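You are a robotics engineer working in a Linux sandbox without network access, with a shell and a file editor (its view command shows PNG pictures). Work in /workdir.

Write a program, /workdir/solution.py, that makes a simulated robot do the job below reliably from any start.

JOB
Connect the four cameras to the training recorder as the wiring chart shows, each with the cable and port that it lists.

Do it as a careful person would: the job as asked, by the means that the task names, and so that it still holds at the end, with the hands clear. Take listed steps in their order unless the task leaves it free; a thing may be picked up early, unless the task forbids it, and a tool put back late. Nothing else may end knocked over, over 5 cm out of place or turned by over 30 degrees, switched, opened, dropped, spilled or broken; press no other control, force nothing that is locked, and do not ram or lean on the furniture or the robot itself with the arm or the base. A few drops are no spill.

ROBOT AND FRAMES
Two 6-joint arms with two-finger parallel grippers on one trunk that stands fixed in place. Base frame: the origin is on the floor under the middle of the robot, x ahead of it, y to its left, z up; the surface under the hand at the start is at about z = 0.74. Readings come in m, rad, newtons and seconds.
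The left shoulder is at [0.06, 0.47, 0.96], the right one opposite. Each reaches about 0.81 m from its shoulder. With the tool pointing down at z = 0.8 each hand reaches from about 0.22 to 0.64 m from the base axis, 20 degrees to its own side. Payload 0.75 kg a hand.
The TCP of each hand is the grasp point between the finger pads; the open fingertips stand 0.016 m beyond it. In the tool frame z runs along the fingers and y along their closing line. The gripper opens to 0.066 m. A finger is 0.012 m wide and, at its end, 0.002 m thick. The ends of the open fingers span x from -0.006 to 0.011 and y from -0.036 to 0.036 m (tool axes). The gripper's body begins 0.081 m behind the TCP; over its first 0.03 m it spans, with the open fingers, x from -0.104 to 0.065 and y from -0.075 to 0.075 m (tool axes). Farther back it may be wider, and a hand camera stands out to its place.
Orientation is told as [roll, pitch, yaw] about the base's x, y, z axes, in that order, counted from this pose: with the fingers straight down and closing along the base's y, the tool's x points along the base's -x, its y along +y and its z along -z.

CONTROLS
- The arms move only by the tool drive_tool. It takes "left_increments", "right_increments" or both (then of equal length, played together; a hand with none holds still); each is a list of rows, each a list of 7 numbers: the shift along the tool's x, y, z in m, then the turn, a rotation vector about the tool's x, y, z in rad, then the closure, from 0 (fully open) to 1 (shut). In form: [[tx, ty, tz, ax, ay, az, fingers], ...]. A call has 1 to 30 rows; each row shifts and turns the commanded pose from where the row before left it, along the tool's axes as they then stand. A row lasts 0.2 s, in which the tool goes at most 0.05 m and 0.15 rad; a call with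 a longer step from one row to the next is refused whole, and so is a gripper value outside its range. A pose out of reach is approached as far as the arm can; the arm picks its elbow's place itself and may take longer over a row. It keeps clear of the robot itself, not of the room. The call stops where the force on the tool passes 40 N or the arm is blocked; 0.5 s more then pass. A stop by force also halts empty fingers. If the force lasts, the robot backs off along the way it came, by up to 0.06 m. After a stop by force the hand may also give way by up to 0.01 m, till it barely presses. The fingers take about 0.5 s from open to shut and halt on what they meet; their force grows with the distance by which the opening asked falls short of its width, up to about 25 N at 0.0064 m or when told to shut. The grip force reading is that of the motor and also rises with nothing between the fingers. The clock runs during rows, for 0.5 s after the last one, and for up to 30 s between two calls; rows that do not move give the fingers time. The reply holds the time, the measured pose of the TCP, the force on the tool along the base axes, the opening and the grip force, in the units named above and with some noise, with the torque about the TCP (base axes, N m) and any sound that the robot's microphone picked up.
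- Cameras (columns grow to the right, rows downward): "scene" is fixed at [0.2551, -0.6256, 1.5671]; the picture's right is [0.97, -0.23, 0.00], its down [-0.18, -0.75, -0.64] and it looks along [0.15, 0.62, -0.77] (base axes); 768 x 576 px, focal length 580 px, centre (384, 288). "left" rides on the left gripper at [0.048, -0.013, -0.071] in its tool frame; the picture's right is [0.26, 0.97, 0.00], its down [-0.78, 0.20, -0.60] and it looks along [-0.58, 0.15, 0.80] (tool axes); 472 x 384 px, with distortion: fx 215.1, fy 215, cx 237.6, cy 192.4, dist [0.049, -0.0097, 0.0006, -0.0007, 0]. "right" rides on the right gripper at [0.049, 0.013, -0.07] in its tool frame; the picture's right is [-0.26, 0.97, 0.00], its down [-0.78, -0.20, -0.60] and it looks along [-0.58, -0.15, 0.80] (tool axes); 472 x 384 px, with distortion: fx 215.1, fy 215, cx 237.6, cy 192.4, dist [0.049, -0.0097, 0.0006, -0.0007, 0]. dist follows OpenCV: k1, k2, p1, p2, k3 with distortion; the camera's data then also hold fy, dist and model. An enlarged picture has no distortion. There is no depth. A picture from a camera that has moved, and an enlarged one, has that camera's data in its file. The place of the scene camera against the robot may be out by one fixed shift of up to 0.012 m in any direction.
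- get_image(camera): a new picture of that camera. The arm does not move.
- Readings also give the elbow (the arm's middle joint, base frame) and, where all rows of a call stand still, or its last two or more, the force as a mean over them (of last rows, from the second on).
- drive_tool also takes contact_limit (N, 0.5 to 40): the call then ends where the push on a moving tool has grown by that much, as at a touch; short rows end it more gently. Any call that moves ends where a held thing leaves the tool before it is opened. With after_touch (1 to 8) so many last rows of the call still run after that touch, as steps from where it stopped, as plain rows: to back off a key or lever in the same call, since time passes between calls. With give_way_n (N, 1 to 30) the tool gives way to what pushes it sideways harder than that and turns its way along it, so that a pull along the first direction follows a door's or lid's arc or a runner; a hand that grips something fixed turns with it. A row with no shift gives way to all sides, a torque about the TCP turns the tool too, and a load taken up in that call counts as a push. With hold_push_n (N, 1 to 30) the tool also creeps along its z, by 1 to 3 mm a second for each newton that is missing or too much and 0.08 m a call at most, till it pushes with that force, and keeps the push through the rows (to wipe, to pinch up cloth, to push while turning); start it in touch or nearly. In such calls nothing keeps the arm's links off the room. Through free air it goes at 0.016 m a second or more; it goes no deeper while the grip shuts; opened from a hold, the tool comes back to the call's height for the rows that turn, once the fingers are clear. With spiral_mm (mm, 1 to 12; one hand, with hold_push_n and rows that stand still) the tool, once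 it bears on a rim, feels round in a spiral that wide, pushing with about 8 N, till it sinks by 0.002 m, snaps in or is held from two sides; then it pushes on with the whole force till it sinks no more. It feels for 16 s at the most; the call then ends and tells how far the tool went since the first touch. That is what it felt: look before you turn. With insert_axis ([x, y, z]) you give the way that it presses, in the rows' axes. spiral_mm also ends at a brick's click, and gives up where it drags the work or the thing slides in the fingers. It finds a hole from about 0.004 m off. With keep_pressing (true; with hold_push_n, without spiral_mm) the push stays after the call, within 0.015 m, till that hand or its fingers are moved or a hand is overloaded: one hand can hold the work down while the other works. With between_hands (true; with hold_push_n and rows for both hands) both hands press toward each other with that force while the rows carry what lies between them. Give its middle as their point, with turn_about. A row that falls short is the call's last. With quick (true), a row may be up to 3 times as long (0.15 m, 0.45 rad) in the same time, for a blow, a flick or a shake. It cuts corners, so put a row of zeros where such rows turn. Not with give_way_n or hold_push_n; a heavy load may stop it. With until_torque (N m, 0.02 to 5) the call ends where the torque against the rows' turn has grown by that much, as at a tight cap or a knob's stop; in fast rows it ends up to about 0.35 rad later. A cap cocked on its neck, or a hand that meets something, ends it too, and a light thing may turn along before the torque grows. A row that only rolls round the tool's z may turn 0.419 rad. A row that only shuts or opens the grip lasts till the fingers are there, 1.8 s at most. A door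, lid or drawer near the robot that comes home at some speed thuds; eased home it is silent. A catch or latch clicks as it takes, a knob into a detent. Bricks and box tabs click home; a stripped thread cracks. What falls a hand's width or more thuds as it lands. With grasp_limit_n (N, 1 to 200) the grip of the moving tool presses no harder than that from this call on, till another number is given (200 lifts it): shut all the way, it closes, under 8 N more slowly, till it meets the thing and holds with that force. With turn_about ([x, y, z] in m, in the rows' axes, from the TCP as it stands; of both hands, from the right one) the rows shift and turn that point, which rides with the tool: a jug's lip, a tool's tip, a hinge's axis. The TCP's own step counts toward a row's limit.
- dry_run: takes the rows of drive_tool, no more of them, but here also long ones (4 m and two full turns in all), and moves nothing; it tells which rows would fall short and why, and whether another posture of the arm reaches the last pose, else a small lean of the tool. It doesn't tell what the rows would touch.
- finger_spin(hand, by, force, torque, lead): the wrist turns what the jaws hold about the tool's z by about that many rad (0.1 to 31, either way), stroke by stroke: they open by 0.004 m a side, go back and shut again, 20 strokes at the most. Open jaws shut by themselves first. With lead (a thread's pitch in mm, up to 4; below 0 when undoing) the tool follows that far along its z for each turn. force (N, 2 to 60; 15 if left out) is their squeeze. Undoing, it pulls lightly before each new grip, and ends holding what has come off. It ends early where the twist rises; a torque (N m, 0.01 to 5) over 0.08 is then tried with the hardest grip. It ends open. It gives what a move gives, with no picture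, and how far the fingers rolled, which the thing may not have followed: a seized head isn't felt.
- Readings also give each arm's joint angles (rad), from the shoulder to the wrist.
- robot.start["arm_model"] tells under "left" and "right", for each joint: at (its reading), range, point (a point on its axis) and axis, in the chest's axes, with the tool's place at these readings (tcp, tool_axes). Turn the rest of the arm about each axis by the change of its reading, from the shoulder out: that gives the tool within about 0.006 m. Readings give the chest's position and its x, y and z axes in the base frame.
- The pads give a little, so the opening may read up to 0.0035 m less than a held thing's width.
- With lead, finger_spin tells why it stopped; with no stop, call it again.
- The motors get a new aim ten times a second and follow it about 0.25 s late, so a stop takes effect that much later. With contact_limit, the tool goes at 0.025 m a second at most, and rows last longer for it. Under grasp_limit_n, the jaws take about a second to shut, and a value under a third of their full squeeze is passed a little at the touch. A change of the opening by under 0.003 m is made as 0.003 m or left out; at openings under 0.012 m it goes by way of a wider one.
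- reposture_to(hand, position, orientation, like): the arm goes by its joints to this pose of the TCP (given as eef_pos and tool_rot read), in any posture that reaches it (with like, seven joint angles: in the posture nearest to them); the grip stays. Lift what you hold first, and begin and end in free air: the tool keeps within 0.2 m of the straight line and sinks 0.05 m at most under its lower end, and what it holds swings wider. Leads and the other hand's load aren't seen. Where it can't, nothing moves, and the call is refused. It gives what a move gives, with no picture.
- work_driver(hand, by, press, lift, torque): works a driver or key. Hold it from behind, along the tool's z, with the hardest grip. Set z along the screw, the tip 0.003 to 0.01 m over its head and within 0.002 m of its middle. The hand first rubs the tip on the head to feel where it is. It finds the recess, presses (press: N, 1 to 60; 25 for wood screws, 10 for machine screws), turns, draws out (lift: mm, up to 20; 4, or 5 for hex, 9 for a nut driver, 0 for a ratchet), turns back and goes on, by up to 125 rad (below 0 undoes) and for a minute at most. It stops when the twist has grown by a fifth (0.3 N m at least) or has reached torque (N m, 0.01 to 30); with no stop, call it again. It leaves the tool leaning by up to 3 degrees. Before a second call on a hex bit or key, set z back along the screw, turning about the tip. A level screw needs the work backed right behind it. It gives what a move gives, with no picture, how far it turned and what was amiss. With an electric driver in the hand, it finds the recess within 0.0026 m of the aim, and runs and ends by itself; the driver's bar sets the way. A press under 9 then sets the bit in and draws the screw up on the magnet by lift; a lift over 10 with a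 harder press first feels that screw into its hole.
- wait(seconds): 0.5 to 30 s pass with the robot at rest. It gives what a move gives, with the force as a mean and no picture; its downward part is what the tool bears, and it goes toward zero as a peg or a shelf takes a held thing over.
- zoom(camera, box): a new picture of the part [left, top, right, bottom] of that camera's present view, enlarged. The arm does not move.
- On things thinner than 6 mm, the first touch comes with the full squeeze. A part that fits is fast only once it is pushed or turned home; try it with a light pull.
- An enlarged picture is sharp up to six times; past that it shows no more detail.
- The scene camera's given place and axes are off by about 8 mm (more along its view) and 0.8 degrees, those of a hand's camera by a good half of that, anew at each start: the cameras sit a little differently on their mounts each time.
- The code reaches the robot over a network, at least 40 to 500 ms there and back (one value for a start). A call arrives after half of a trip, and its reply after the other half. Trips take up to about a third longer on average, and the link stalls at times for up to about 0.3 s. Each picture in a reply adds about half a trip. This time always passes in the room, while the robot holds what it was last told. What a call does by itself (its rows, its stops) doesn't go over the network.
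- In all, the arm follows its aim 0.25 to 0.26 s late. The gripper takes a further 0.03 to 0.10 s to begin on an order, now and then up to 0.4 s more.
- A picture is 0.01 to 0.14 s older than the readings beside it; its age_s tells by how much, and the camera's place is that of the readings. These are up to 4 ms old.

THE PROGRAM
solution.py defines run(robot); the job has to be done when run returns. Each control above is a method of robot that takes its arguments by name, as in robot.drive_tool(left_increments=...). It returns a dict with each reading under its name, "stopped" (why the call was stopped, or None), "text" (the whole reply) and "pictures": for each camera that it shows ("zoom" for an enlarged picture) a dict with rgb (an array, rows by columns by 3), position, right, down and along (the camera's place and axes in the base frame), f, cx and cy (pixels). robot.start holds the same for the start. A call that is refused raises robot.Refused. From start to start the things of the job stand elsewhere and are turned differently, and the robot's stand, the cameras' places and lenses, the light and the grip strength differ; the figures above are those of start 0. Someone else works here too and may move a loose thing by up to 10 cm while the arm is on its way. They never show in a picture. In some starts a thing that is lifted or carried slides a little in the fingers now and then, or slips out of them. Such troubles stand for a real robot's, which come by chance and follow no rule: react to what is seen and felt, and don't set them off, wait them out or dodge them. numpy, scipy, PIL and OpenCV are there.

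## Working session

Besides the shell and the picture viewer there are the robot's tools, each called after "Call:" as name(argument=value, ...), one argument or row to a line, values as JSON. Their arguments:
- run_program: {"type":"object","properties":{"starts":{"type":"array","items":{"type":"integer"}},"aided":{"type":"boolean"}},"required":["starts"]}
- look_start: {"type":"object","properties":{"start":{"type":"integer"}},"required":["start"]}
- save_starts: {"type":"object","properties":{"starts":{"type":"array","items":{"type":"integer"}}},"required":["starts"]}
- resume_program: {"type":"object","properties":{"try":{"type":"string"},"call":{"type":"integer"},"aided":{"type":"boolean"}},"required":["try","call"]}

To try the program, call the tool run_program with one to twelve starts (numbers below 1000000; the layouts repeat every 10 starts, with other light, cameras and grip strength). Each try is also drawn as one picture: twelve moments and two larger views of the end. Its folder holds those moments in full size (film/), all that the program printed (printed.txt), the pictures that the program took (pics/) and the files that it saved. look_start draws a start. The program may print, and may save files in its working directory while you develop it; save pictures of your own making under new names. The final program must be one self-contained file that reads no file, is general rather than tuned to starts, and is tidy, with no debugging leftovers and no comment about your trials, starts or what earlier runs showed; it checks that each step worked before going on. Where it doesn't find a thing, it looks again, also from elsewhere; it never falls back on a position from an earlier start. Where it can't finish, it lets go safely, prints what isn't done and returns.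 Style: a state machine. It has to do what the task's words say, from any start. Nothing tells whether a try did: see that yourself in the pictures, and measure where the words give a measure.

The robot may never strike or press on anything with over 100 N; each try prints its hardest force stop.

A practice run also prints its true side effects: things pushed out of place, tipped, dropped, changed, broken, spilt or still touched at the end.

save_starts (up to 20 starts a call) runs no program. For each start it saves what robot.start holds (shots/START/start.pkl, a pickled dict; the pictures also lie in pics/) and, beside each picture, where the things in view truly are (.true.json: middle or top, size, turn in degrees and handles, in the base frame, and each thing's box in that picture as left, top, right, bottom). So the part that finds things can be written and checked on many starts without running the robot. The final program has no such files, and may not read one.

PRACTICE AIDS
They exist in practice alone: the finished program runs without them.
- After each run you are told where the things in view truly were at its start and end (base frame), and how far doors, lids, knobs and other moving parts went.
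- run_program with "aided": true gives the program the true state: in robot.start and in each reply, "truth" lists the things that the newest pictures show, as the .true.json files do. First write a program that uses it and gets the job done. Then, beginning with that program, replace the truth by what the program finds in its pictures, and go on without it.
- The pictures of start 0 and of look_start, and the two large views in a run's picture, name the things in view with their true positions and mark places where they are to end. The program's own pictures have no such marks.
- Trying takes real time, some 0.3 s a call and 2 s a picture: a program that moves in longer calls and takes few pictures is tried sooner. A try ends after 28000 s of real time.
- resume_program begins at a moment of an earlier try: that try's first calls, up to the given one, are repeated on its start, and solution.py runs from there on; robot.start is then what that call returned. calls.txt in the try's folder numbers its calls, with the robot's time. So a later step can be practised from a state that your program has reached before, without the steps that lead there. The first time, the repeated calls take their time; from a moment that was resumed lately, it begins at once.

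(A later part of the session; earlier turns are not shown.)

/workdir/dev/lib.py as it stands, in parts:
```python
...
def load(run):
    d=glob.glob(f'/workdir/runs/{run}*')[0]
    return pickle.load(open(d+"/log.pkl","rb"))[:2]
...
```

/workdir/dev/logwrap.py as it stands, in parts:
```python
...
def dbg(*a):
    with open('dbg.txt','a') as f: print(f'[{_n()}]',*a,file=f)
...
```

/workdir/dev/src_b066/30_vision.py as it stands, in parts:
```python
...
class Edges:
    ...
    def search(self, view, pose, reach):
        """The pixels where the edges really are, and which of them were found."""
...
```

View /tmp/m.png

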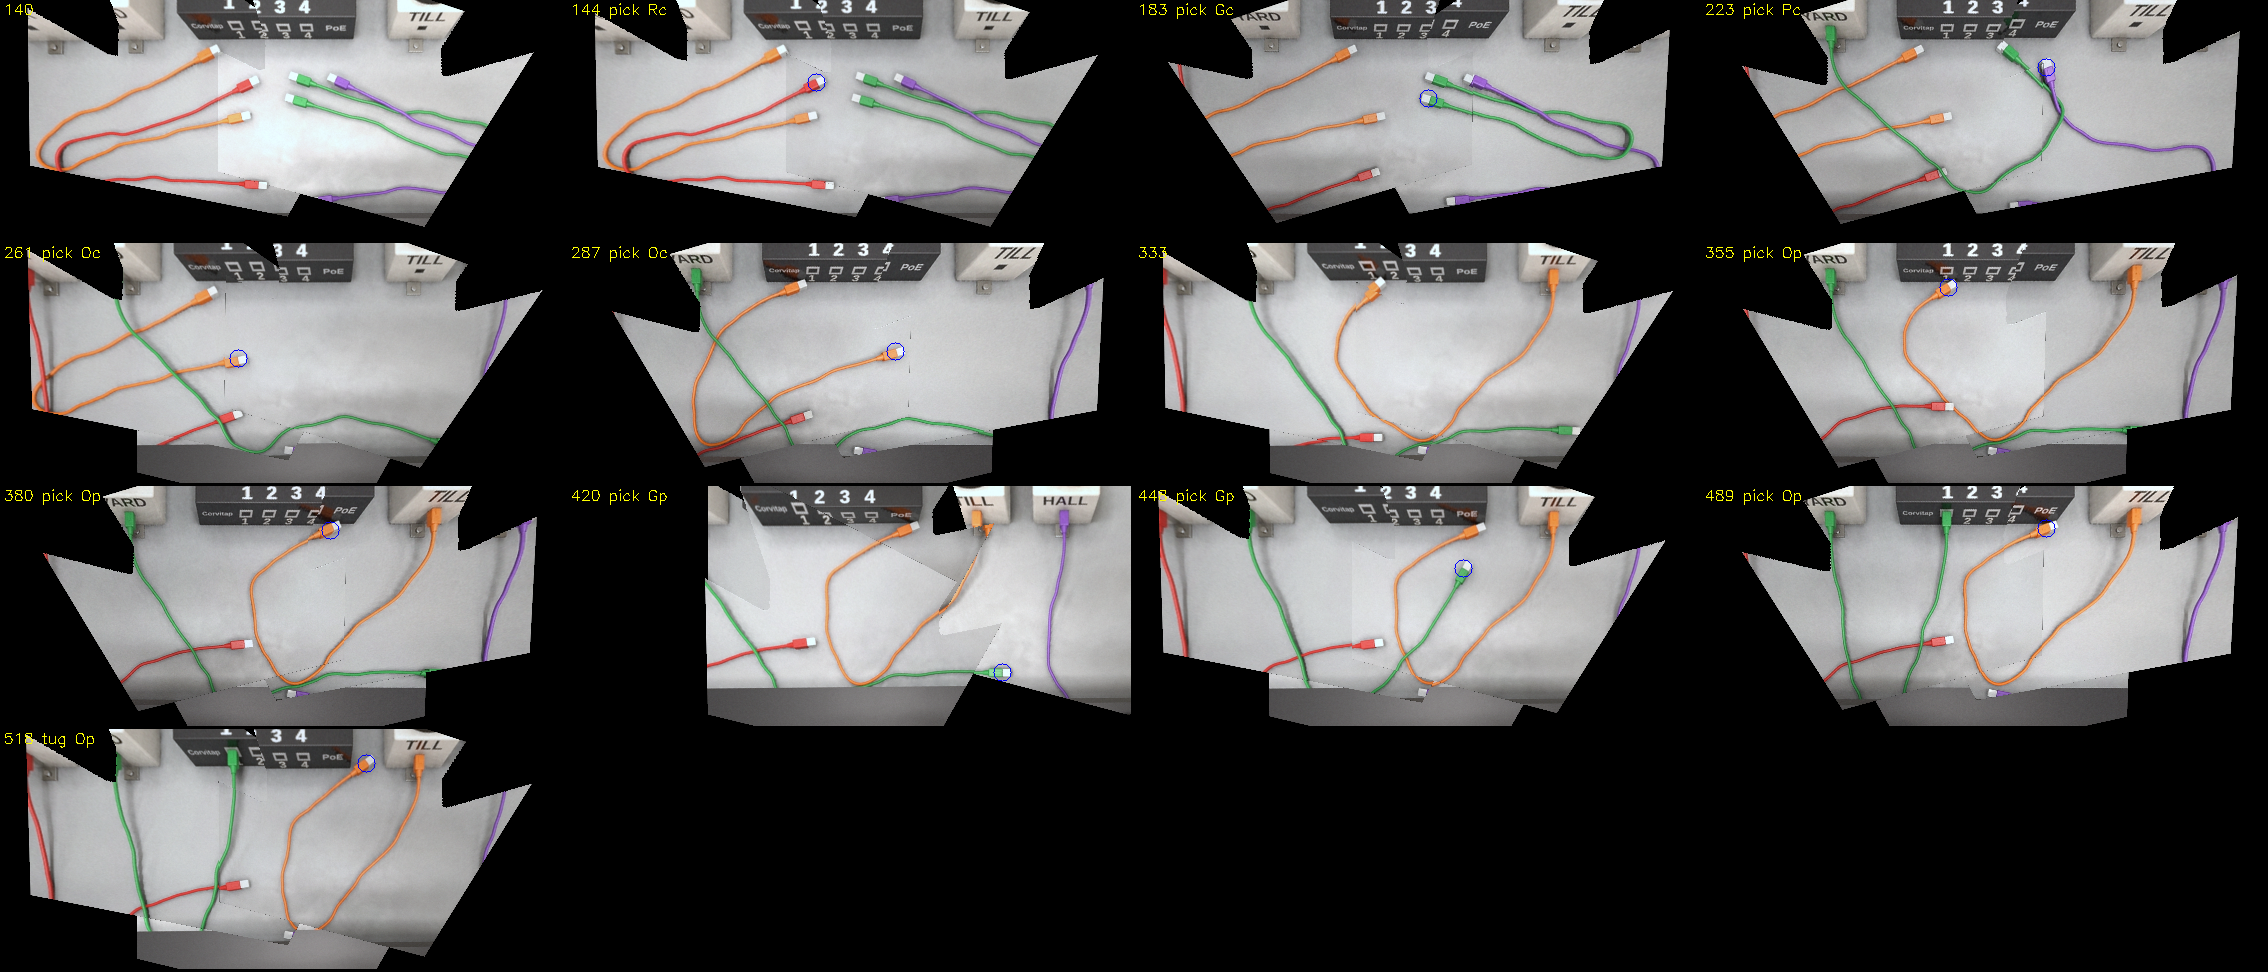

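```bash
cd /workdir; for r in runs/06[678]_*; do grep -h -A12 "## rake" $r/dbg.txt | grep "## rake\|lying\|\] on \|\] low\|raked" | sed -e "s/the \(.\)[a-z]* cable's recorder port/\1/" -e 's/ypr//g' -e 's/  */ /g' | cut -c1-95 | awk -v r=${r:5} '/## rake/{if(s)print s; s=r" "$0; next}{sub(/^\[[0-9]*\] /,""); s=s" | "$0}END{if(s)print s}'; done | cut -c1-330 | grep -v 068_start371 | head -60
```

```text
066_start301 [543] ## rake p right [ 0.21 -0.136] 96 22.1 | lying 133 0.99 [ 213.2 -139.7 744.3] [97. 0.1 -0.5] | on [1.5 0.8 4. ] [ 217. -178.2 761.6] [ -2.1 38.1 -180. ] [ 216.7 -181. 755.3] [ 0.8 35.2 | low [-0.1 0.6 3.6] [6.1, 5.1, 6.6] | raked [46. 2. 3.3]
066_start303 [350] ## rake r left [0.207 0.063] -88 6.3 | lying 161 0.96 [207.9 58.5 747.4] [-90.1 -0.6 -0.5] | on [ 5. -0.3 6.3] [210.5 97. 766.8] [ -3.4 37.5 179.7] [209. 94.9 773.4] [ 0.6 39.8 180.  | low [ 0.2 -0.3 5.8] [-5.8, 11.1, 12.9] | raked [49.8 -0.9 -1.8]
066_start303 [367] ## rake p right [ 0.196 -0.047] 76 9.0 | lying 172 0.96 [201.4 -44.3 745.4] [77.3 -0.4 0. ] | on [1.9 0.1 3.5] [192.2 -82.3 762. ] [ 1.8 37.9 -179.6] [188.2 -86.1 765.1] [ -0. 39.1 17 | low [0.2 0.3 3.6] [-5.7, -10.6, 6.9] | raked [72.7 1.5 -0.3]
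066_start303 [384] ## rake r left [0.215 0.065] -80 11.7 | lying 175 0.98 [216.2 60.4 747.6] [-81.5 -1.1 -0.4] | on [ 4.2 -1.3 6.2] [212.1 97.4 766.8] [ -3.5 37.6 179.8] [210.6 95.3 773.4] [ 0.5 39.9 -1 | low [ 0.2 -1.2 5.9] [-2.5, 4.6, 9.9] | raked [45.4 -0.5 -2.1]
066_start303 [527] ## rake r left [0.212 0.064] -84 161.7 | lying 162 0.95 [215.3 62.4 747.2] [-83.8 -1.1 -0.5] | on [ 0.9 -0.3 3.5] [209.3 100.7 763.7] [ -3.8 37.7 -179.8] [208.1 98.4 770.2] [ 0.3 40. - | low [-0.8 -0.2 2.7] [3.4, -4.0, 3.1] | raked [55.7 -0.3 1.4]
066_start309 [181] ## rake r left [0.196 0.147] -80 6.8 | lying 159 0.97 [200.1 149.3 744.9] [-79.7 -0.3 -0.4] | on [ 4.6 -0.5 8.2] [195.1 188. 766.2] [ 3.9 38.1 179.9] [185.2 193.9 762.9] [ -0.5 36.2 - | low [-2. 0.7 3.4] [-2.4, 7.6, 18.4] | raked [58.2 -3.3 3. ]
066_start319 [180] ## rake r left [0.196 0.144] -80 6.8 | lying 157 0.98 [198.5 146.6 745.4] [-81.3 0.3 -0.5] | on [3.5 0.4 5.8] [193.5 186.4 764.4] [ 4.1 37.8 179.9] [184.3 191.7 761.2] [ -0.6 35.9 -1 | low [-0.1 -0.4 3.3] [-5.9, 6.5, 6.6] | raked [73.3 -2.2 2.7]
067_start323 [401] ## rake p right [ 0.212 -0.07 ] 76 6.4 | lying 165 0.94 [214.7 -65.4 744. ] [77.3 -0.7 -0.4] | on [0.4 0.9 4.4] [ 204. -102.6 761.5] [ 1.6 38.2 179.9] [ 198.1 -105.9 765.5] [ -0.2 39.6 | low [0. 0.9 4.4] [8.4, 6.8, -2.5] | raked [59.5 3.6 4.1]
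067_start323 [412] ## rake p right [ 0.215 -0.065] 77 6.4 | lying 0 0.0 [214.7 -65.4 743.9] [77.3 0. 0. ]
067_start323 [460] ## rake r left [0.206 0.064] -92 9.0 | lying 113 0.77 [210. 52.6 746.1] [-90.6 -0.5 2.1] | on [ 0.8 -0.4 4.2] [208.7 91. 763.2] [ -3.8 37.8 179.8] [204. 90.8 770.3] [ 0.4 40.3 -179 | low [-0.3 -0.2 4.1] [-7.1, 12.1, 6.6] | raked [53.3 0.4 0.7]
067_start323 [471] ## rake r left [0.21 0.053] -91 9.0 | lying 0 0.0 [210. 52.6 745.8] [-90.6 0. 0. ]
067_start329 [191] ## rake r left [0.195 0.137] -80 6.8 | lying 153 1.0 [198.4 139.4 744.8] [-80.5 0.3 -0.5] | on [4. 0.2 7. ] [193.4 179. 765.1] [ 3.8 38.1 179.9] [185.1 184.2 761.8] [ -0.7 36.2 -179 | low [-0.5 0.4 4.3] [-5.4, 8.2, 7.1] | raked [72.8 -3.4 3.2]
067_start329 [201] ## rake r left [0.198 0.139] -81 6.8 | lying 0 0.0 [198.4 139.4 744.9] [-80.5 0. 0. ]
067_start333 [362] ## rake p left [0.21 0.025] 92 6.8 | lying 171 0.99 [212.5 24.8 746.7] [92. 0.7 0.6] | on [ 1.1 -2. 4.4] [212.5 -16.9 764.4] [ -3.3 38. 179.8] [212. -16.5 771.8] [ 0.3 40.7 -17 | low [-0.5 -0.5 4.8] [12.4, -20.7, -3.7] | raked [47.8 -1.6 4.1]
067_start333 [373] ## rake p left [0.213 0.025] 92 6.8 | lying 0 0.0 [212.5 24.8 746.8] [92. 0. 0.]
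067_start333 [421] ## rake r left [0.207 0.068] -88 6.3 | lying 126 0.78 [209.3 61.7 746.8] [-89.9 -1.2 -0.5] | on [0. 0.3 3.9] [206.7 100.8 763.7] [ -4.2 38.1 179.9] [204.7 99.9 770. ] [ 0.2 40.3 -179 | low [0. 0.3 3.6] [-6.1, 9.4, 5.7] | raked [55. -1.2 2.4]
067_start333 [432] ## rake r left [0.209 0.062] -90 6.3 | lying 0 0.0 [209.3 61.7 746.5] [-89.9 0. 0. ]
067_start333 [520] ## rake p left [0.188 0.054] 92 6.7 | lying 171 1.0 [190.1 49. 746.7] [92.8 0.4 0.8] | on [ 0.9 -1.1 5. ] [190.3 8.1 764.9] [ -3.8 37.6 179.7] [189.4 8.2 772. ] [ 0.2 40.1 -179 | low [-0.3 -1.1 4.6] [-5.4, 7.9, 6.9] | raked [67.5 -2.9 3.9]
067_start333 [531] ## rake p left [0.19 0.049] 93 6.7 | lying 153 1.0 [178.7 57.5 746.7] [94.4 1. -0.8] | on [ 9.8 0.4 12.6] [190.2 2.2 772.6] [ -3.7 37.9 -179.9] [189.3 2.4 779.8] [ 0.2 40.5 -17 | low [-0.1 0.4 12.7] [11.5, -17.6, -6.4] | raked [74.6 -4.4 15. ]
067_start333 [542] ## rake p left [0.179 0.057] 94 6.7 | lying 156 1.0 [178.3 57.4 746.6] [94.3 0.9 -0.6] | on [14.6 -1.4 20.2] [193.4 16.3 780.2] [ -3.4 37.8 179.5] [192.3 16.4 787.2] [ 0.6 40.4 - | low [-2.8 3.4 -0.7] [3.3, -5.5, 0.3] | raked [ 5. -0.1 -0.6]
067_start339 [175] ## rake r left [0.195 0.144] -80 6.8 | lying 163 0.98 [197.8 147.1 744.9] [-79.6 0.5 -0.5] | on [ 5. -0.3 6.8] [193.1 186.1 764.9] [ 4.3 38. -179.9] [184.7 191.1 761.8] [ -0.5 36.1 - | low [-0.9 0.3 2.9] [-3.1, 7.3, 17.0] | raked [60. 1.5 -1.7]
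067_start339 [186] ## rake r left [0.198 0.147] -80 6.8 | lying 166 0.99 [197.7 147.4 744.7] [-79.1 0.5 -0.5] | on [ 9.1 0.9 12.5] [193.8 203.2 770.5] [ 4.5 38.5 -179.8] [185.7 208.3 767.4] [ -0.4 36.7 | low [-1.3 2.3 0.3] [-3.4, 5.0, 8.5] | raked [73.8 2.5 -0.5]
067_start339 [197] ## rake r left [0.198 0.147] -79 6.8 | lying 166 1.0 [198.1 147.4 744.8] [-78.9 0.4 -0.4] | on [ 5. -0.5 8.7] [192.9 186.1 766.8] [ 4.2 38. 179.7] [184.5 191.1 763.6] [ -0.6 36.1 -1 | low [ 0.3 -1.8 3.1] [-6.0, 7.3, 9.2] | raked [77. 1.3 -1. ]
067_start339 [214] ## rake r left [0.197 0.144] -76 12.3 | lying 168 1.0 [198.6 146.7 744.8] [-78.7 0.4 -0.3] | on [4.9 0.6 8.5] [193.3 186.5 766.6] [ 4.3 38.1 180. ] [184.9 191.5 763.4] [ -0.5 36.2 -1 | low [ 0.9 -1. 3. ] [0.8, 1.2, 7.2] | raked [72.4 3.2 -1.1]
067_start339 [224] ## rake r left [0.199 0.147] -79 12.3 | lying 167 0.99 [199.7 146.7 744.8] [-78.8 0.5 -0.3] | on [ 7.2 0.5 13.8] [193.6 202. 771.9] [ 4.3 38. -179.8] [185.6 207.1 768.8] [ -0.5 36.2 - | low [-0.9 1. 1.5] [-1.4, 2.8, 8.2] | raked [72.1 2.4 -1.5]
067_start339 [235] ## rake r left [0.2 0.147] -79 12.3 | lying 164 0.96 [199.7 146.5 744.8] [-78.8 0.3 -0.3] | on [ 3.8 -0.1 8.1] [193.3 185.5 766.1] [ 4.6 38.2 -179.9] [184.9 190.5 762.9] [ -0.2 36.3 | low [-0.8 0.4 3.4] [-2.4, 5.7, 9.6] | raked [70.9 -4.7 2.9]
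067_start343 [330] ## rake r left [0.206 0.069] -92 6.3 | lying 151 0.96 [207.3 63.6 747.1] [-90.8 -0.9 -0.4] | on [0.3 0.2 2.6] [205.7 102.6 762.7] [ -4.2 38.1 179.7] [204. 101.7 769.7] [ 0.2 40.5 -17 | low [-0.4 0.8 2.3] [-1.8, 2.9, -1.4] | raked [63.4 -0.7 1.2]
067_start343 [341] ## rake r left [0.207 0.064] -91 6.3 | lying 0 0.0 [207.3 63.6 746.9] [-90.8 0. 0. ]
068_start333 [340] ## rake r left [0.207 0.069] -88 6.3 | lying 160 0.99 [209.2 64. 747.2] [-90.3 -1.1 -0.1] | on [0.4 1. 4.3] [207.3 103.8 764.5] [ -3.7 38.1 180. ] [205.3 102.7 770.9] [ 0.6 40.4 -17 | low [-0.1 1.6 3.4] [-2.6, 5.1, 4.0] | raked [57.1 -0.9 2.3]
068_start333 [351] ## rake r left [0.209 0.064] -90 6.3 | lying 0 0.0 [209.2 64. 746.9] [-90.3 0. 0. ]
068_start341 [261] ## rake r left [0.214 0.17 ] -72 6.7 | lying 177 0.99 [218.4 171.3 744.2] [-74.2 0.1 0.3] | on [ 1.9 -0.6 4.3] [206.9 207.5 761.8] [ -8.1 37.8 179.8] [209.9 202.6 757.6] [ -0.3 35.1 | low [ 0.3 -0.6 4.2] [-1.7, 4.5, 11.5] | raked [52.6 -3.7 4. ]
068_start341 [271] ## rake r left [0.218 0.171] -74 6.7 | lying 0 0.0 [218.4 171.3 744.2] [-74.2 0. 0. ]
068_start349 [177] ## rake r left [0.196 0.145] -72 7.7 | lying 176 0.99 [197.1 146. 745.3] [-79.8 0.3 0.5] | on [3. 0.2 5.8] [190.6 185.5 764.4] [ 4.7 37.9 -179.7] [184. 189.4 760.3] [ -0.2 35.8 -17 | low [ 0.5 -0.1 4.2] [-4.1, 3.9, 6.5] | raked [72.3 -4. 3.6]
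068_start349 [187] ## rake r left [0.197 0.146] -80 7.7 | lying 0 0.0 [197.1 146. 745.4] [-79.8 0. 0. ]
068_start353 [607] ## rake r left [0.204 0.026] -100 6.2 | lying 145 0.99 [206.5 26.8 746.6] [-99.8 -1.5 -0.6] | on [ 1.8 -1.8 4.1] [212.5 63.2 763.6] [ -3.5 37.9 -179.8] [211. 63. 771.] [ 0.7 40.4 -179 | low [-0.1 -1.3 3.6] [7.3, -9.0, 6.3] | raked [45.6 -1.4 3.8]
068_start353 [618] ## rake r left [0.206 0.027] -100 6.2 | lying 0 0.0 [206.5 26.8 746.2] [-99.8 0. 0. ]
068_start363 [327] ## rake r left [0.206 0.068] -92 6.3 | lying 151 0.99 [207.3 62.4 746.7] [-92.1 -1.5 -0.1] | on [0.9 0.4 3.6] [207. 101.5 763.2] [ -4. 37.8 179.9] [204.2 100.9 770. ] [ 0.4 40.2 -179 | low [-0.7 0.7 2.4] [-7.3, 10.9, 5.9] | raked [55.5 -1.6 1.7]
068_start363 [338] ## rake r left [0.207 0.062] -92 6.3 | lying 0 0.0 [207.3 62.4 746.4] [-92.1 0. 0. ]
068_start373 [357] ## rake r left [0.208 0.071] -88 6.5 | lying 137 0.87 [212.2 67.7 746.9] [-87.6 -0.1 -0. ] | on [ 2.9 -0.4 3.8] [210.8 106.1 763.9] [ -3.8 37.7 179.8] [208.8 104.4 770.3] [ 0.2 40. - | low [0.2 0.1 3.6] [-4.1, 7.0, 6.1] | raked [54.8 -0.7 -1.6]
068_start373 [368] ## rake r left [0.212 0.068] -88 6.5 | lying 158 0.9 [224.3 62.1 747. ] [-81.8 -0.1 -0.2] | on [ 0.2 -0.3 4.4] [214.1 116. 764.6] [ -3.7 37.7 -179.7] [211.9 114.3 770.9] [ 0.3 39.9  | low [-0.2 0.3 2.7] [2.1, -4.1, 4.3] | raked [48.4 -1.7 1.5]
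068_start373 [379] ## rake r left [0.224 0.062] -82 6.5 | lying 0 0.0 [224.3 62.1 746.9] [-81.8 0. 0. ]
```

```bash
cd /workdir; ls shots | head -30 | tr '\n' ' '; python3 - <<'E'
import glob,json
for s in range(10):
    for d in sorted(glob.glob('/workdir/shots/*')):
        if int(d.split('/')[-1])%10==s:
            f=glob.glob(d+'/pics/*scene*.true.json')
            if not f: continue
            t=json.load(open(f[0]))
            things=t if isinstance(t,list) else t.get('things',t)
            print(s,d[-3:],[(x['name'][:12],[round(v,3) for v in (x.get('middle') or x.get('top'))[:2]]) for x in things if 'plug' in x['name']])
            break
E
```

```text
0 1 10 11 12 13 14 15 16 17 18 19 2 3 4 5 6 7 8 9 Traceback (most recent call last):
  File "<stdin>", line 9, in <module>
TypeError: 'NoneType' object is not subscriptable
```

```bash
cd /workdir; python3 - <<'E'
import glob,json
for s in range(10):
    things={}
    for f in glob.glob(f'/workdir/shots/{s}/pics/*.true.json'):
        t=json.load(open(f))
        for x in (t if isinstance(t,list) else t.get('things',t)):
            things[x['name']]=x
    if s==0: print([ (k,list(v)) for k,v in things.items()][:20])
    print(s,[(k[:22],[round(v,3) for v in (x.get('middle') or x.get('top') or x.get('position') or [0,0])[:2]]) for k,x in things.items() if 'plug' in k and (x.get('middle') or [1])[0]<0.29])
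E
```

```text
[('red network cable', ['name', 'centre', 'corners', 'top_z', 'box']), ('red plug', ['name', 'centre', 'size', 'yaw', 'tilt', 'foot_top_z', 'box']), ('green network cable', ['name', 'centre', 'corners', 'top_z', 'box']), ('green plug', ['name', 'centre', 'size', 'yaw', 'tilt', 'foot_top_z', 'box']), ('orange network cable', ['name', 'centre', 'corners', 'top_z', 'box']), ('orange plug', ['name', 'centre', 'size', 'yaw', 'tilt', 'foot_top_z', 'box']), ('purple network cable', ['name', 'centre', 'corners', 'top_z']), ('purple plug', ['name', 'centre', 'size', 'yaw', 'tilt', 'foot_top_z', 'box'])]
0 []
1 []
2 []
3 []
4 []
5 []
6 []
7 []
8 []
9 []
```

```bash
cd /workdir; python3 - <<'E'
import glob,re
seen=set()
for d in sorted(glob.glob('runs/06[5-8]_*'),reverse=True):
    k=int(d[-1])
    if k in seen: continue
    L=[l for l in open(d+'/dbg.txt') if '] survey' in l]
    if not L: continue
    seen.add(k); print(d[5:], re.sub(r"[' ]","",' '.join(l.split(' ',5)[5].strip() for l in L[:2]))[:420])
    print('   ',[re.sub(r'\s+',' ',l.strip())[:110] for l in open(d+'/dbg.txt') if re.search(r'\] (hook|goal) |lay down',l)][:9] if k in (1,3,4,9) else '')
E
```

```text
068_start383 0,0.401,0.097,-64),(orange,0,0.444,0.117,-64),(red,0,0.272,0.038,-92),(red,0,0.223,0.039,-92)]0,0.401,0.097,-64),(orange,0,0.444,0.117,-64),(red,0,0.272,0.038,-92),(red,0,0.223,0.039,-92)]
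    ["[66] hook ['orange', 'red'] [0.401 0.097] [0.272 0.038] gap now wish best [ 4.7 -28.7 4.7 3. ]", '[66] goal red [396.1 51.8 745.5] ypr [-67.1 0. 0. ]', '[78] ## lay down [396.1 51.8 745.5] ypr [-67.1 0. 0. ] mend 0', "[88] hook ['orange', 'red'] [0.4 0.097] [0.393 0.054] gap now wish best [ 4.7 -5. 9.5 9.5]", '[88] goal orange [339.6 64.4 745.5] ypr [-76.9 0. 0. ]', '[100] ## lay down [339.6 64.4 745.5] ypr [-76.9 0. 0. ] mend 0', "[110] hook ['orange', 'red'] [0.339 0.066] [0.392 0.054] gap now wish best [4.6 9.5 9.2 9.5]", "[114] hook ['purple', 'green'] [ 0.242 -0.069] [ 0.363 -0.019] gap now wish best [ 5.2 -24.7 5.2 5.2]", '[114] goal purple [370. -75.3 745.5] ypr [67.8 0. 0. ]']
068_start371 0,0.283,0.016,96),(green,0,0.33,0.021,92)]0,0.283,0.016,96),(green,0,0.33,0.021,92),(green,0,0.283,0.015,96),(green,0,0.331,0.021,92),(purple,0,0.197,-0.11,104),(purple,0,0.231,-0.129,112)]
    ["[76] hook ['green', 'purple'] [0.283 0.015] [ 0.231 -0.129] gap now wish best [ 7. -19. 7. -14.3]", '[76] goal green [380.9 14.8 745.5] ypr [75.1 0. 0. ]', '[90] ## lay down [380.9 14.8 745.5] ypr [75.1 0. 0. ] mend 0', "[100] hook ['green', 'purple'] [0.379 0.018] [ 0.233 -0.117] gap now wish best [ 6.6 -34.3 6.6 -13.3]", '[100] goal purple [325.4 -97.9 745.5] ypr [82.1 0. 0. ]', '[113] ## lay down [310.4 -97.9 745.5] ypr [82.1 0. 0. ] mend -2', "[123] hook ['green', 'purple'] [0.379 0.024] [ 0.308 -0.097] gap now wish best [ 6.3 -11.2 12.6 10.1]", '[123] goal green [255.9 41.9 745.5] ypr [97. 0. 0.]', '[136] ## lay down [270.9 41.9 745.5] ypr [97. 0. 0.] mend 1']
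068_start349 0,0.386,0.099,-64),(orange,0,0.428,0.121,-60),(red,0,0.228,0.144,-96),(red,1.2,0.188,0.138,-88)]0,0.386,0.099,-64),(orange,0,0.428,0.121,-60),(red,0,0.228,0.144,-96),(red,1.2,0.188,0.138,-88)]
    ["[90] hook ['orange', 'red'] [0.386 0.099] [0.228 0.144] gap now wish best [ 5.3 -31.5 5.3 -7. ]", '[90] goal red [339.2 146.4 745.5] ypr [-70.5 0. 0. ]', '[103] ## lay down [339.2 146.4 745.5] ypr [-70.5 0. 0. ] mend 2', "[113] hook ['orange', 'red'] [0.388 0.098] [0.338 0.144] gap now wish best [ 5. -5.9 10. 10. ]", '[113] goal orange [306.7 62.4 745.5] ypr [-81. 0. 0.]', '[126] ## lay down [306.7 62.4 745.5] ypr [-81. 0. 0.] mend 0', "[136] hook ['orange', 'red'] [0.305 0.061] [0.337 0.143] gap now wish best [ 5. 10.2 5. 10.2]", '[247] ## lay down [370. -60. 745.5] ypr [-60. 0. 0.] mend 0', '[309] ## lay down [370. 120. 745.5] ypr [90. 0. 0.] mend 1']
068_start317 [(orange,0,0.419,0.104,-96),(orange,0,0.373,0.109,-92),(green,0,0.416,-0.005,128),(red,0,0.261,0.063,-100),(red,0,0.214,0.069,-96)][(green,0,0.418,-0.008,128),(green,0,0.38,-0.037,128),(purple,0,0.223,-0.167,92),(purple,0,0.272,-0.166,88)]
    
068_start305 [(purple,1.6,0.35,-0.079,76),(orange,0,0.395,0.082,-96),(orange,0,0.443,0.077,-96),(red,0,0.337,0.145,-104),(red,0,0.29,0.157,-104)][(purple,0,0.349,-0.08,76),(purple,0,0.395,-0.092,76),(green,0,0.435,-0.03,88),(green,0,0.484,-0.032,84)]
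    
067_start314 2.6,0.284,-0.083,96)]2.6,0.284,-0.083,96),(purple,0,0.242,-0.078,96),(purple,0,0.286,-0.084,96),(green,0,0.414,-0.05,72),(green,0,0.461,-0.062,68)]
    ["[68] hook ['purple', 'green'] [ 0.286 -0.084] [ 0.414 -0.05 ] gap now wish best [ 4.9 -25.8 4.9 1.8]", '[68] goal green [304.3 -26.5 745.5] ypr [93.3 0. 0. ]', '[82] ## lay down [304.3 -26.5 745.5] ypr [93.3 0. 0. ] mend 0', "[92] hook ['purple', 'green'] [ 0.283 -0.075] [ 0.301 -0.027] gap now wish best [ 4.7 -4.6 4.7 4.7]", '[92] goal purple [325.8 -61.8 745.5] ypr [89.2 0. 0. ]', '[106] ## lay down [340.8 -61.8 745.5] ypr [89.2 0. 0. ] mend 0', "[116] hook ['purple', 'green'] [ 0.338 -0.061] [ 0.3 -0.028] gap now wish best [4.5 7.4 4.5 7.4]", '[172] ## lay down [ 390. -100. 745.5] ypr [-75. 0. 0.] mend 0', '[195] ## lay down [310. 80. 745.5] ypr [90. 0. 0.] mend 1']
067_start312 [(orange,0,0.41,0.11,-116),(orange,0.2,0.41,0.157,-128),(green,1.6,0.381,-0.074,104),(red,0,0.202,0.14,-112),(red,0,0.247,0.123,-112)][(green,0,0.334,-0.089,104),(green,0,0.381,-0.077,104),(purple,0,0.243,-0.134,120)]
    
066_start308 [(orange,0,0.378,0.184,-104),(orange,0,0.425,0.172,-104),(green,0,0.37,0.006,88),(green,0,0.322,0.006,88),(red,0,0.24,0.027,-116),(purple,0.7,0.262,-0.059,80),(purple,1.0,0.309,-0.065,80)][(green,0,0.322,0.006,88),(green,0,0.37,0.005,88),(red,1.3,0.241,0.027,-116),(purple,0,0.262,-0.059,80),(purple,0,0.309,-0.066,80)]
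    
066_start306 [(purple,0,0.306,0.011,68),(purple,0,0.35,-0.004,72),(orange,0,0.395,0.073,-56),(orange,0,0.436,0.098,-56),(green,0,0.415,-0.043,124),(green,0.8,0.375,-0.068,120),(red,0,0.275,0.172,-116),(red,0.5,0.318,0.15,-116)][(purple,0,0.308,0.011,68),(purple,0,0.352,-0.005,72),(green,0,0.417,-0.043,120),(green,0,0.375,-0.069,124)]
    
066_start300 [(purple,0.2,0.295,-0.041,92),(purple,0.3,0.247,-0.045,92),(orange,0,0.384,0.098,-88),(orange,0,0.422,0.117,-96),(green,0.2,0.342,-0.037,88),(green,2.4,0.39,-0.038,88),(red,0,0.245,0.147,-108),(red,0,0.29,0.12,-104)][(purple,0,0.247,-0.046,92),(purple,0,0.295,-0.042,92),(green,0,0.342,-0.038,88),(green,0,0.39,-0.04,88)]
    
```

```bash
cd /workdir; grep "shows\|unplugged\|-- inspect\|no route" runs/068_start371/dbg.txt | tail -42 | cut -c1-150; tail -12 runs/068_start371/printed.txt | cut -c1-200
```

```text
[1812] -- inspect t 2770 cpu 116
[1815] shows the red cable's camera 1.0 3215 48 1.0 [-0.5 -0.5 -0.2]
[1818] shows the green cable's camera 0.99 4552 77 1.0 [ 0.9 -0.7 -0.4]
[1821] shows the green cable's recorder port 0.99 4619 80 1.0 [ 0.   0.3 -0.5]
[1821] shows the purple cable's recorder port 0.0 5905 0 0.0 [0. 0. 0.]
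[1824] shows the red cable's recorder port 1.0 5692 77 0.97 [-0.3 -0.1 -0.3]
[1824] shows the purple cable's recorder port 0.0 4617 0 0.0 [0. 0. 0.]
[1827] shows the purple cable's recorder port 0.0 3058 0 0.0 [0. 0. 0.]
[1830] shows the purple cable's recorder port 0.0 4778 0 0.0 [0. 0. 0.]
[1833] shows the orange cable's recorder port 1.0 3089 51 0.98 [-0.7 -0.4  0.1]
[1833] shows the purple cable's recorder port 0.0 2183 0 0.0 [0. 0. 0.]
[1842] ## unplugged the orange cable's camera
[1842] ## unplugged the purple cable's camera
[1842] ## unplugged the purple cable's recorder port
[1856] -- inspect t 2822 cpu 118
[1859] shows the red cable's camera 1.0 3364 52 1.0 [-0.4 -0.6 -0.3]
[1862] shows the green cable's camera 0.99 4637 78 1.0 [ 0.7 -0.5 -0.4]
[1865] shows the green cable's recorder port 0.99 4683 79 1.0 [ 0.   0.5 -0.5]
[1865] shows the purple cable's recorder port 0.0 5969 0 0.0 [0. 0. 0.]
[1868] shows the red cable's recorder port 1.0 5698 77 0.97 [-0.1  0.1 -0.4]
[1868] shows the purple cable's recorder port 0.0 4593 0 0.0 [0. 0. 0.]
[1871] shows the purple cable's recorder port 0.0 3099 0 0.0 [0. 0. 0.]
[1874] shows the purple cable's recorder port 0.0 4748 0 0.0 [0. 0. 0.]
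[1877] shows the orange cable's recorder port 1.0 3223 50 1.0 [-0.6 -0.1 -0.1]
[1877] shows the purple cable's recorder port 0.0 2264 0 0.0 [0. 0. 0.]
[1886] ## unplugged the orange cable's camera
[1886] ## unplugged the purple cable's camera
[1886] ## unplugged the purple cable's recorder port
[1900] -- inspect t 2874 cpu 119
[1903] shows the red cable's camera 1.0 3260 49 1.0 [-0.6 -0.3 -0.3]
[1906] shows the green cable's camera 0.99 4559 79 1.0 [ 0.6 -0.6 -0.4]
[1909] shows the green cable's recorder port 0.99 4600 77 1.0 [ 0.1  0.3 -0.4]
[1909] shows the purple cable's recorder port 0.0 5897 0 0.0 [0. 0. 0.]
[1912] shows the red cable's recorder port 1.0 5835 79 0.98 [-0.3 -0.2 -0.3]
[1912] shows the purple cable's recorder port 0.0 4649 0 0.0 [0. 0. 0.]
[1915] shows the purple cable's recorder port 0.0 3148 0 0.0 [0. 0. 0.]
[1918] shows the purple cable's recorder port 0.0 4642 0 0.0 [0. 0. 0.]
[1921] shows the orange cable's recorder port 1.0 3040 41 1.0 [-0.6 -0.2  0. ]
[1921] shows the purple cable's recorder port 0.0 2172 0 0.0 [0. 0. 0.]
[1930] ## unplugged the orange cable's camera
[1930] ## unplugged the purple cable's camera
[1930] ## unplugged the purple cable's recorder port
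Not done: the orange cable's camera is not connected.
Not done: the purple cable's camera is not connected.
Not done: the purple cable's recorder port is not connected.
```

```bash
cd /workdir; cat src/50_hand.py
```

```text
# ---------------------------------------------------------------- hands and what they see

def zoom_box(picture, local, factor):
    """The box that enlarges a camera's view around a point given in its own axes."""
    size = np.array(picture['rgb'].shape[1::-1])
    middle = local[:2] / max(local[2], 0.01) * picture['f'] + [picture['cx'], picture['cy']]
    corner = np.clip(middle - size / factor / 2, 0, size - size / factor)
    return [float(value) for value in (*corner, *(corner + size / factor))]


class Hand(Arm):
    """An arm with the camera that rides on its gripper."""

    def __init__(self, robot, side, readings):
        super().__init__(robot, side, readings)
        self.lens = robot.start['pictures'][side]
        self.mount = self.pose.inverse @ View(self.lens).camera
        self.offset, self.finger_share, self.tilt, self.white = Pose(), 0.6, np.zeros(3), np.ones(3)
        self.obstacles = [STAND]

    @property
    def eye(self):
        """Where the camera really is on the tool."""
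        return Pose(R=turn(self.tilt)) @ self.mount @ self.offset

    def can(self, pose, gap=4 * MM, spare=0.0):
        """Whether the tool reaches the pose and stays clear of everything there.
        The robot itself keeps it off the stand, going by the readings and by wide open fingers."""
        q = self.posture(pose, spare)
        if q is None or clearance(self.obstacles, pose(GRIPPER)) <= gap:
            return False
        read = self.chain.forward(q - self.bias)[0]
        return clearance([STAND], read(GRIPPER)) > gap + 6 * MM and clearance([STAND], read(OPEN_TIPS)) > 0.012 + spare / 2

    def route(self, q, goal, height):
        """Poses that rise to that height or more, swing over and come down on the goal; None if there are none."""
        start = self.chain.forward(q)[0]
        lowest = max(height, min(start.t[2], goal.t[2]))
        floor = min(lowest, max(height, TABLE_Z + 0.1)) - 0.012
        for z in lowest + np.arange(0, 0.3, 0.025):
            up, over = (pose.shifted(Z * max(0, z - pose.t[2])) for pose in (start, goal))
            rise = start.line_to(up, 0.02, 0.1) if up.t[2] > start.t[2] else []
            fall = over.line_to(goal, 0.02, 0.1) if over.t[2] > goal.t[2] else []
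            first, last = self.chain.track(q, rise), self.posture(over, -5 * MM)
            if first is None or last is None or rise and not self.can(up, -1, -5 * MM):
                continue
            way = self.chain.swing(first[-1], last)
            gap = min(0.02, *(clearance(self.obstacles, pose(LADEN_GRIPPER)) - 2 * MM for pose in (up, over)))
            if all(pose.t[2] > floor and clearance(self.obstacles, pose(LADEN_GRIPPER)) > gap for pose in way):
                return rise + way + fall
        return None

    def go(self, goal, height=0.0):
        """Travel to the goal, by way of an easy pose if need be; True if the tool got there."""
        if not self.can(goal, 0, -5 * MM):
            dbg('no route: bad goal', fmt(goal))  #D
            return False
        way = self.route(self.joints, goal, height)
        for y, z in ((0.2, 0.86), (0.3, 0.92), (0.15, 1.0)):
            if way is None:
                via = tool_pose([0.35, y * self.sign, z])
                legs = self.route(self.joints, via, height), self.route(self.posture(via), goal, height)
                way = legs[0] + legs[1] if all(legs) else None
        if way is None: dbg('no route', fmt(self.pose), fmt(goal))  #D
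        return way is not None and self.move(way) and self.pose.distance(goal)[0] < 0.02

    def look(self, point, factor):
        """An enlarged picture around a point, with the fingers marked in it."""
        box = zoom_box(self.lens, (self.pose @ self.eye).inverse(point), factor)
        view = View(self.robot.zoom(camera=self.side, box=box)['pictures']['zoom'], self.white)
        view.angles = self.angles_for(view.camera @ self.mount.inverse)
        view.tool = self.chain.forward(view.angles + self.bias)[0]
        view.camera = view.tool @ self.eye
        near, far = (view.mask(view.tool(finger_corners(side, self.width - 0.8 * MM, 55 * MM)))
                     for side in (-self.sign, self.sign))
        view.near_finger, view.fingers = grow(near, 2), grow(near | far, 2)
        return view

    def vantage(self, point, distance, slope, heading=0.0, lean=0.0):
        """The tool's pose from which the camera sees a point just clear of the fingertips, along
        a line that rises by slope from straight down and leans toward the arm's own side."""
        tool = tool_pose(np.zeros(3), heading, slope - 13 * DEG)
        tool = tool.shifted(-tool_pose(point, heading, slope).R[:, 2] * distance - tool(self.mount.t))
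        return Pose(point, turn(-X * self.sign * lean)) @ tool

    def close_vantages(self, point, wish=0):
        """Poses from which to look closely at a socket there, first those that face the wished way (degrees)."""
        ways = lattice([0.15, 0.18, 0.21], [48, 40, 32, 56], [0, 15, -15, 30, -30])
        for distance, slope, heading in sorted(ways, key=lambda way: np.abs(way - [0.15, 48, wish]) @ [30, 0.08, 0.08]):
            pose = self.vantage(point, distance, slope * DEG, heading * DEG)
            if self.can(pose, 0.012) and self.posture(pose)[4] > 0.25:
                yield pose

    def calibrate(self):
        """Over the bare bench: find where the camera sits against the fingertips, and its tint.
        True if the fingers' outline fits well."""
        view = self.look(self.pose(Z * TIP_Z), 1.6)
        guesses = lattice([-7, 0, 7], [-7, 0, 7], [-14, -7, 0, 7, 14]) * MM @ view.camera.R.T
        best = max((fit_edges(view, finger_model(self.width), view.tool.shifted(guess), [8 * MM] * 3 + [0.4 * DEG] * 3,
                              (20, 14, 9, 5, 3, 2), view.tool) for guess in guesses), key=lambda fit: fit.share)
        dbg('fingers', best.count, round(best.share, 2))  #D
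        if best.share > self.finger_share:
            self.offset, self.finger_share = self.mount.inverse @ best.pose.inverse @ view.camera, best.share
        bench = view.rgb[~view.fingers & (view.grey > 80) & (view.rgb.max(2) < 245) & (view.saturation < 0.3)]
        if len(bench) > 1000:
            self.white = self.white * np.median(bench / bench.mean(1, keepdims=True), 0)
        return best.share > 0.93


# ---------------------------------------------------------------- the things of the job

COLOUR_NAMES = {'red': 0, 'orange': 25, 'yellow': 55, 'green': 135, 'blue': 215, 'purple': 265, 'pink': 320}


class Socket:
    """A socket that the chart names."""

    def __init__(self, name, mark, framed, cable):
        self.name, self.mark, self.framed, self.cable = name, mark, framed, cable
        self.pose, self.measured = None, False
        self.begun = self.filled = self.proud = False
        self.setbacks = {'left': 0, 'right': 0}

    def gap_to(self, plug):
        """How far a plug's boot stands off the socket."""
        return -self.pose.inverse(plug.t)[0]

    @property
    def boxes(self):
        """The device around the socket, and the plug in it."""
        pose = level(np.r_[self.pose.t[:2], SOCKET_Z], self.pose.heading)
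        plug = [(pose, [-0.045, -0.007, -0.007], [0, 0.007, 0.006])] * self.filled
        if self.framed:
            return plug + [(pose, [0, -0.076, -1], [0.2, 0.076, 0.025])]
        return plug + [(pose, [0, -0.049, -1], [0.12, 0.049, 0.039]), (pose, [0.002, -0.04, 0], [0.12, 0.04, 0.09]),
                       (pose, [-0.008, -0.036, 0.06], [0.14, 0.036, 0.118])]


class Cable:
    """A row of the chart: a cable, known by its hue, and its two sockets."""

    def __init__(self, row, hues):
        camera, self.hue, port = row
        gaps = wrap(np.array(hues) - self.hue) / 2
        self.hues = (gaps[gaps < -1e-6].max(initial=-35 * DEG), gaps[gaps > 1e-6].min(initial=35 * DEG))
        self.name = min(COLOUR_NAMES, key=lambda name: abs(wrap(COLOUR_NAMES[name] * DEG - self.hue)))
        self.sockets = [Socket(f"the {self.name} cable's camera", camera, False, self),
                        Socket(f"the {self.name} cable's recorder port", port, True, self)]
        self.roll, self.tried, self.laid, self.mirages = 0.0, [], [], []
        self.turn, self.astray, self.at_risk, self.goal = 0, False, False, None

    @property
    def open_sockets(self):
        return [socket for socket in self.sockets if socket.measured and not socket.filled]

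    @property
    def twisted(self):
        """Whether its loose plug would roll over when let go."""
        return abs(self.roll) > 22 * DEG

    @property
    def seats(self):
        return [socket.pose for socket in self.sockets if socket.filled]

    def pixels(self, view):
        offset = np.angle(view.chroma * np.exp(-1j * self.hue))
        return view.coloured & (offset > self.hues[0]) & (offset < self.hues[1])


def identify_sockets(view, sockets, faces, reach):
    """Those of the sockets that show near the given faces, each known by its mark: {socket: pose}."""
    found = {}
    for framed in {socket.framed for socket in sockets}:
        places = [place for face in faces for place in match_sockets(view, face, framed, view.fingers, reach, 0.6 * MM)]
        tried = []
        for score, pose in sorted(places, key=lambda place: -place[0]):
            pixel, scale = view.project(pose.t), view.scale(pose.t)
            if any(np.linalg.norm(pixel - other) < 8 * MM * scale for other in tried):
                continue
            tried.append(pixel)
            fit = fit_edges(view, socket_model(framed, view.fingers), pose, [0.04] * 3 + [0.06] * 3, (5, 4, 3, 3, 2, 2))
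            if fit.share < 0.6:
                continue
            kin = [socket for socket in sockets if socket.framed == framed]
            mark = socket_mark(view, fit.pose, framed)
            if mark is not None:
                kin.sort(key=lambda socket: -(socket.mark @ mark))
                if kin[0].mark @ mark > max(0.6, kin[1].mark @ mark + 0.15):
                    found.setdefault(kin[0], fit.pose)
            elif score > 0.85 and not framed:
                for socket in kin:
                    if socket.pose and np.linalg.norm(socket.pose.t - fit.pose.t) < 0.045:
                        found.setdefault(socket, fit.pose)
    return found


class Sight:
    """A socket's pose as a hand's camera saw it, and how far off (m, rad) that is likely to be."""

    def __init__(self, hand, view, socket, pose, shift, angle):
        self.hand, self.angles, self.socket, self.seen = hand, view.angles, socket, view.camera.inverse @ pose
        self.doubt = np.repeat([shift, angle], 3)

    @property
    def pose(self):
        return self.hand.chain.forward(self.angles + self.hand.bias)[0] @ self.hand.eye @ self.seen


def reconcile(hands, sights):
    """Find the joints' bias, the cameras' tilt and the sockets' poses that explain the sights best,
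    given that all sockets are level, at one height, and face much the same way."""
    sockets = list(dict.fromkeys(sight.socket for sight in sights))
    count, first = len(sockets), 9 * len(hands)
    values = np.concatenate([np.r_[hand.bias, hand.tilt] for hand in hands]
                            + [np.r_[socket.pose.t[:2], socket.pose.heading] for socket in sockets])
    prior = block_diag(np.diag(np.tile([1 / 2.5] * 6 + [1 / 0.5] * 3, len(hands))),
                       np.kron(np.eye(count) - 1 / count, [0, 0, 1 / 0.7])) / DEG
    for tolerance in (1000, 20, 6, 3, 2, 2):
        slopes, misses = [prior], [prior @ values]
        for sight in sights:
            h, s = 9 * hands.index(sight.hand), first + 3 * sockets.index(sight.socket)
            tool, J = sight.hand.chain.forward(sight.angles + sight.hand.bias)
            seen, slope = tool @ sight.hand.eye @ sight.seen, np.zeros((6, len(values)))
            slope[:, h:h + 6], slope[3:, h + 6:h + 9], slope[[0, 1, 5], [s, s + 1, s + 2]] = J, tool.R, -1
            slope[:3, h:h + 9] += np.cross(slope[3:, h:h + 9].T, seen.t - tool.t).T
            miss = np.r_[seen.t - [*values[s:s + 2], SOCKET_Z], turn_vector(seen.R @ turn(-Z * values[s + 2]))]
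            weight = 1 / np.hypot(sight.doubt, miss / tolerance)
            slopes.append(slope * weight[:, None])
            misses.append(miss * weight)
        values = values - np.linalg.lstsq(np.vstack(slopes), np.concatenate(misses), rcond=None)[0]
        for hand, errors in zip(hands, values[:first].reshape(-1, 9)):
            hand.bias, hand.tilt = errors[:6], errors[6:]
    for socket, (x, y, heading) in zip(sockets, values[first:].reshape(-1, 3)):
        socket.pose = level([x, y, SOCKET_Z], heading)
    dbg('reconciled', len(sights), 'rms', round(float(np.sqrt(np.mean(np.square(misses[1:])))), 2), 'last', np.round(miss / np.repeat([MM, DEG], 3), 1), np.round(np.r_[sight.hand.bias, sight.hand.tilt] / DEG, 1))  #D
```

```bash
cd /workdir; awk '{n=$0; sub(/^\[/,"",n); n=n+0} n>=1833 && n<=1843' runs/068_start371/dbg.txt | cut -c1-260 | head -30; sed -n '/def move/,/def follow/p' src/20_arm.py; sed -n '/def follow/,/def glide/p' src/20_arm.py
```

```text
[1833] shows the orange cable's recorder port 1.0 3089 51 0.98 [-0.7 -0.4  0.1]
[1833] shows the purple cable's recorder port 0.0 2183 0 0.0 [0. 0. 0.]
[1835]    [text] right hand out of reach, approached as far as the arm can: row 1 (row 1: the arm would meet the robot's body; short by 0.019 m and 0.105 rad)
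[1836]    [text] right hand out of reach, approached as far as the arm can: row 1 (row 1: the arm would meet the robot's body; short by 0.016 m and 0.105 rad)
[1837]    [text] right hand out of reach, approached as far as the arm can: row 1 (row 1: the arm would meet the robot's body; short by 0.02 m and 0.105 rad)
[1838]    [text] right hand out of reach, approached as far as the arm can: row 1 (row 1: the arm would meet the robot's body; short by 0.017 m and 0.105 rad)
[1839]    [text] right hand out of reach, approached as far as the arm can: row 1 (row 1: the arm would meet the robot's body; short by 0.019 m and 0.105 rad)
[1840]    [text] right hand out of reach, approached as far as the arm can: row 1 (row 1: the arm would meet the robot's body; short by 0.018 m and 0.105 rad)
[1841]    [text] right hand out of reach, approached as far as the arm can: row 1 (row 1: the arm would meet the robot's body; short by 0.014 m and 0.105 rad)
[1842]    [text] right hand out of reach, approached as far as the arm can: row 1 (row 1: the arm would meet the robot's body; short by 0.013 m and 0.105 rad)
[1842] ## unplugged the orange cable's camera
[1842] ## unplugged the purple cable's camera
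[1842] ## unplugged the purple cable's recorder port
[1842] -- survey t 2808 cpu 117
[1843]    [text] right hand out of reach, approached as far as the arm can: row 1 (row 1: the arm would meet the robot's body; short by 0.017 m and 0.07 rad)
    def move(self, poses):
        """Follow the poses through free air, and learn from where the joints come to rest."""
        path = self.follow(poses)
        if path is not None:
            self.learn_band(path)
        return path is not None

    def glide(self, goal, stride=0.012):
        return self.move(self.pose.line_to(goal, stride, 0.08))

    def learn_band(self, path):
        """A joint that has surely moved one way at last rests at that edge of its band."""
        q, lead, steps = self.joints, self.lead, np.diff(path, axis=0)
        way, band = np.sign(steps[-1]), self.band(q)
        onward = np.cumprod(steps[::-1] * way > -2e-4, axis=0)
        run = (steps[::-1] * way * onward).sum(0)
        sure = (run > 0.004 + band / 3) | (onward[-1] > 0) & (run > 1e-3) & ((q - path[0]) * way > 2e-3)
        edge = np.where(sure, lead + (way < 0) * band, np.clip(self.upper_edge, lead, lead + band))
        if sure[1] and way[1] < 0:
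            self.shoulder_play = np.clip(self.shoulder_play - 0.6 * (edge - self.upper_edge)[1] / self.lever(q), 0.03, 0.13)
            edge[1] = self.upper_edge[1]
        self.upper_edge = np.clip(self.upper_edge + 0.75 * (edge - self.upper_edge), -0.05, 0.05)

    def place(self, goal, tolerance=1.2 * MM, tries=3):
        """Bring the tool's reading close to the goal; False if something stops it."""
        for _ in range(tries):
            if not self.glide(goal):
                return False
            length, angle = self.pose.distance(goal)
            if length < tolerance and angle < tolerance * 20:
                break
        return True


# ---------------------------------------------------------------- keeping clear

def lattice(xs, ys, zs):
    return np.stack(np.meshgrid(xs, ys, zs), -1).reshape(-1, 3)


GRIPPER_BODY = np.vstack([
    lattice([-30, 30], np.linspace(-75, 75, 7), [-75, -110]),
    lattice([-95], [-28, 0, 28], [-105]), lattice([-105], [-28, 0, 28], [-130]), lattice([-62], [-20, 20], [-90]),
    lattice([65], [-25, 0, 25], [-68, -92]), lattice([-42, 42], [-42, 0, 42], [-150, -200, -240])]) * MM
GRIPPER = np.vstack([GRIPPER_BODY] + [
    lattice([-2 - 0.331 * up, 8 + 0.209 * up], [-14 - 0.43 * up, 14 + 0.43 * up], [16 - up]) * MM for up in range(0, 57, 7)])
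OPEN_TIPS = lattice([-2, 8], [-36, 36], [16]) * MM
LADEN_GRIPPER = np.vstack([GRIPPER, [-0.02, 0, 0.024]])
STAND_X = 0.168
STAND_FOOT = np.array([0.165, 0, 0.76])
STAND = (Pose(), [-1, -1, 0], [STAND_X, 1, 0.89])


def clearance(boxes, points):
    """How far the points stay out of the boxes, each given by a pose and two corners."""
    gaps = []
    for pose, low, high in boxes:
        local = (points - pose.t) @ pose.R
        gaps.append(np.maximum(low - local, local - high).max(1).min())
    return min(gaps)
    def follow(self, poses, force=np.zeros(3), at=np.zeros(3), rest=1):
        """Pass through the poses, pushing with a force at a point of the tool.
        Gives the joints' planned path, or None if the arm was stopped."""
        path, aims = self.chain.track(self.joints, poses), []
        if path is None:
            return None
        lead = np.clip(self.lead - self.strain, self.upper_edge - self.band(path[0]), self.upper_edge)
        tool, J = self.chain.forward(path[0])
        self.strain = J.T @ np.r_[force, np.cross(tool.R @ at, force)] / JOINT_STIFFNESS
        for step, q in zip(np.diff(path, axis=0), path[1:]):
            before, lead = lead, np.where(np.abs(step) > 2e-4, self.upper_edge - (step < 0) * self.band(q), lead)
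            if not aims and np.abs(lead - before).max() > 0.02:
                aims.append(self.aim_for(path[0] + lead))
            aims.append(self.aim_for(q + lead))
        return path if self.drive(aims, rest) else None

    def move(self, poses):
        """Follow the poses through free air, and learn from where the joints come to rest."""
        path = self.follow(poses)
        if path is not None:
            self.learn_band(path)
        return path is not None

    def glide(self, goal, stride=0.012):
```

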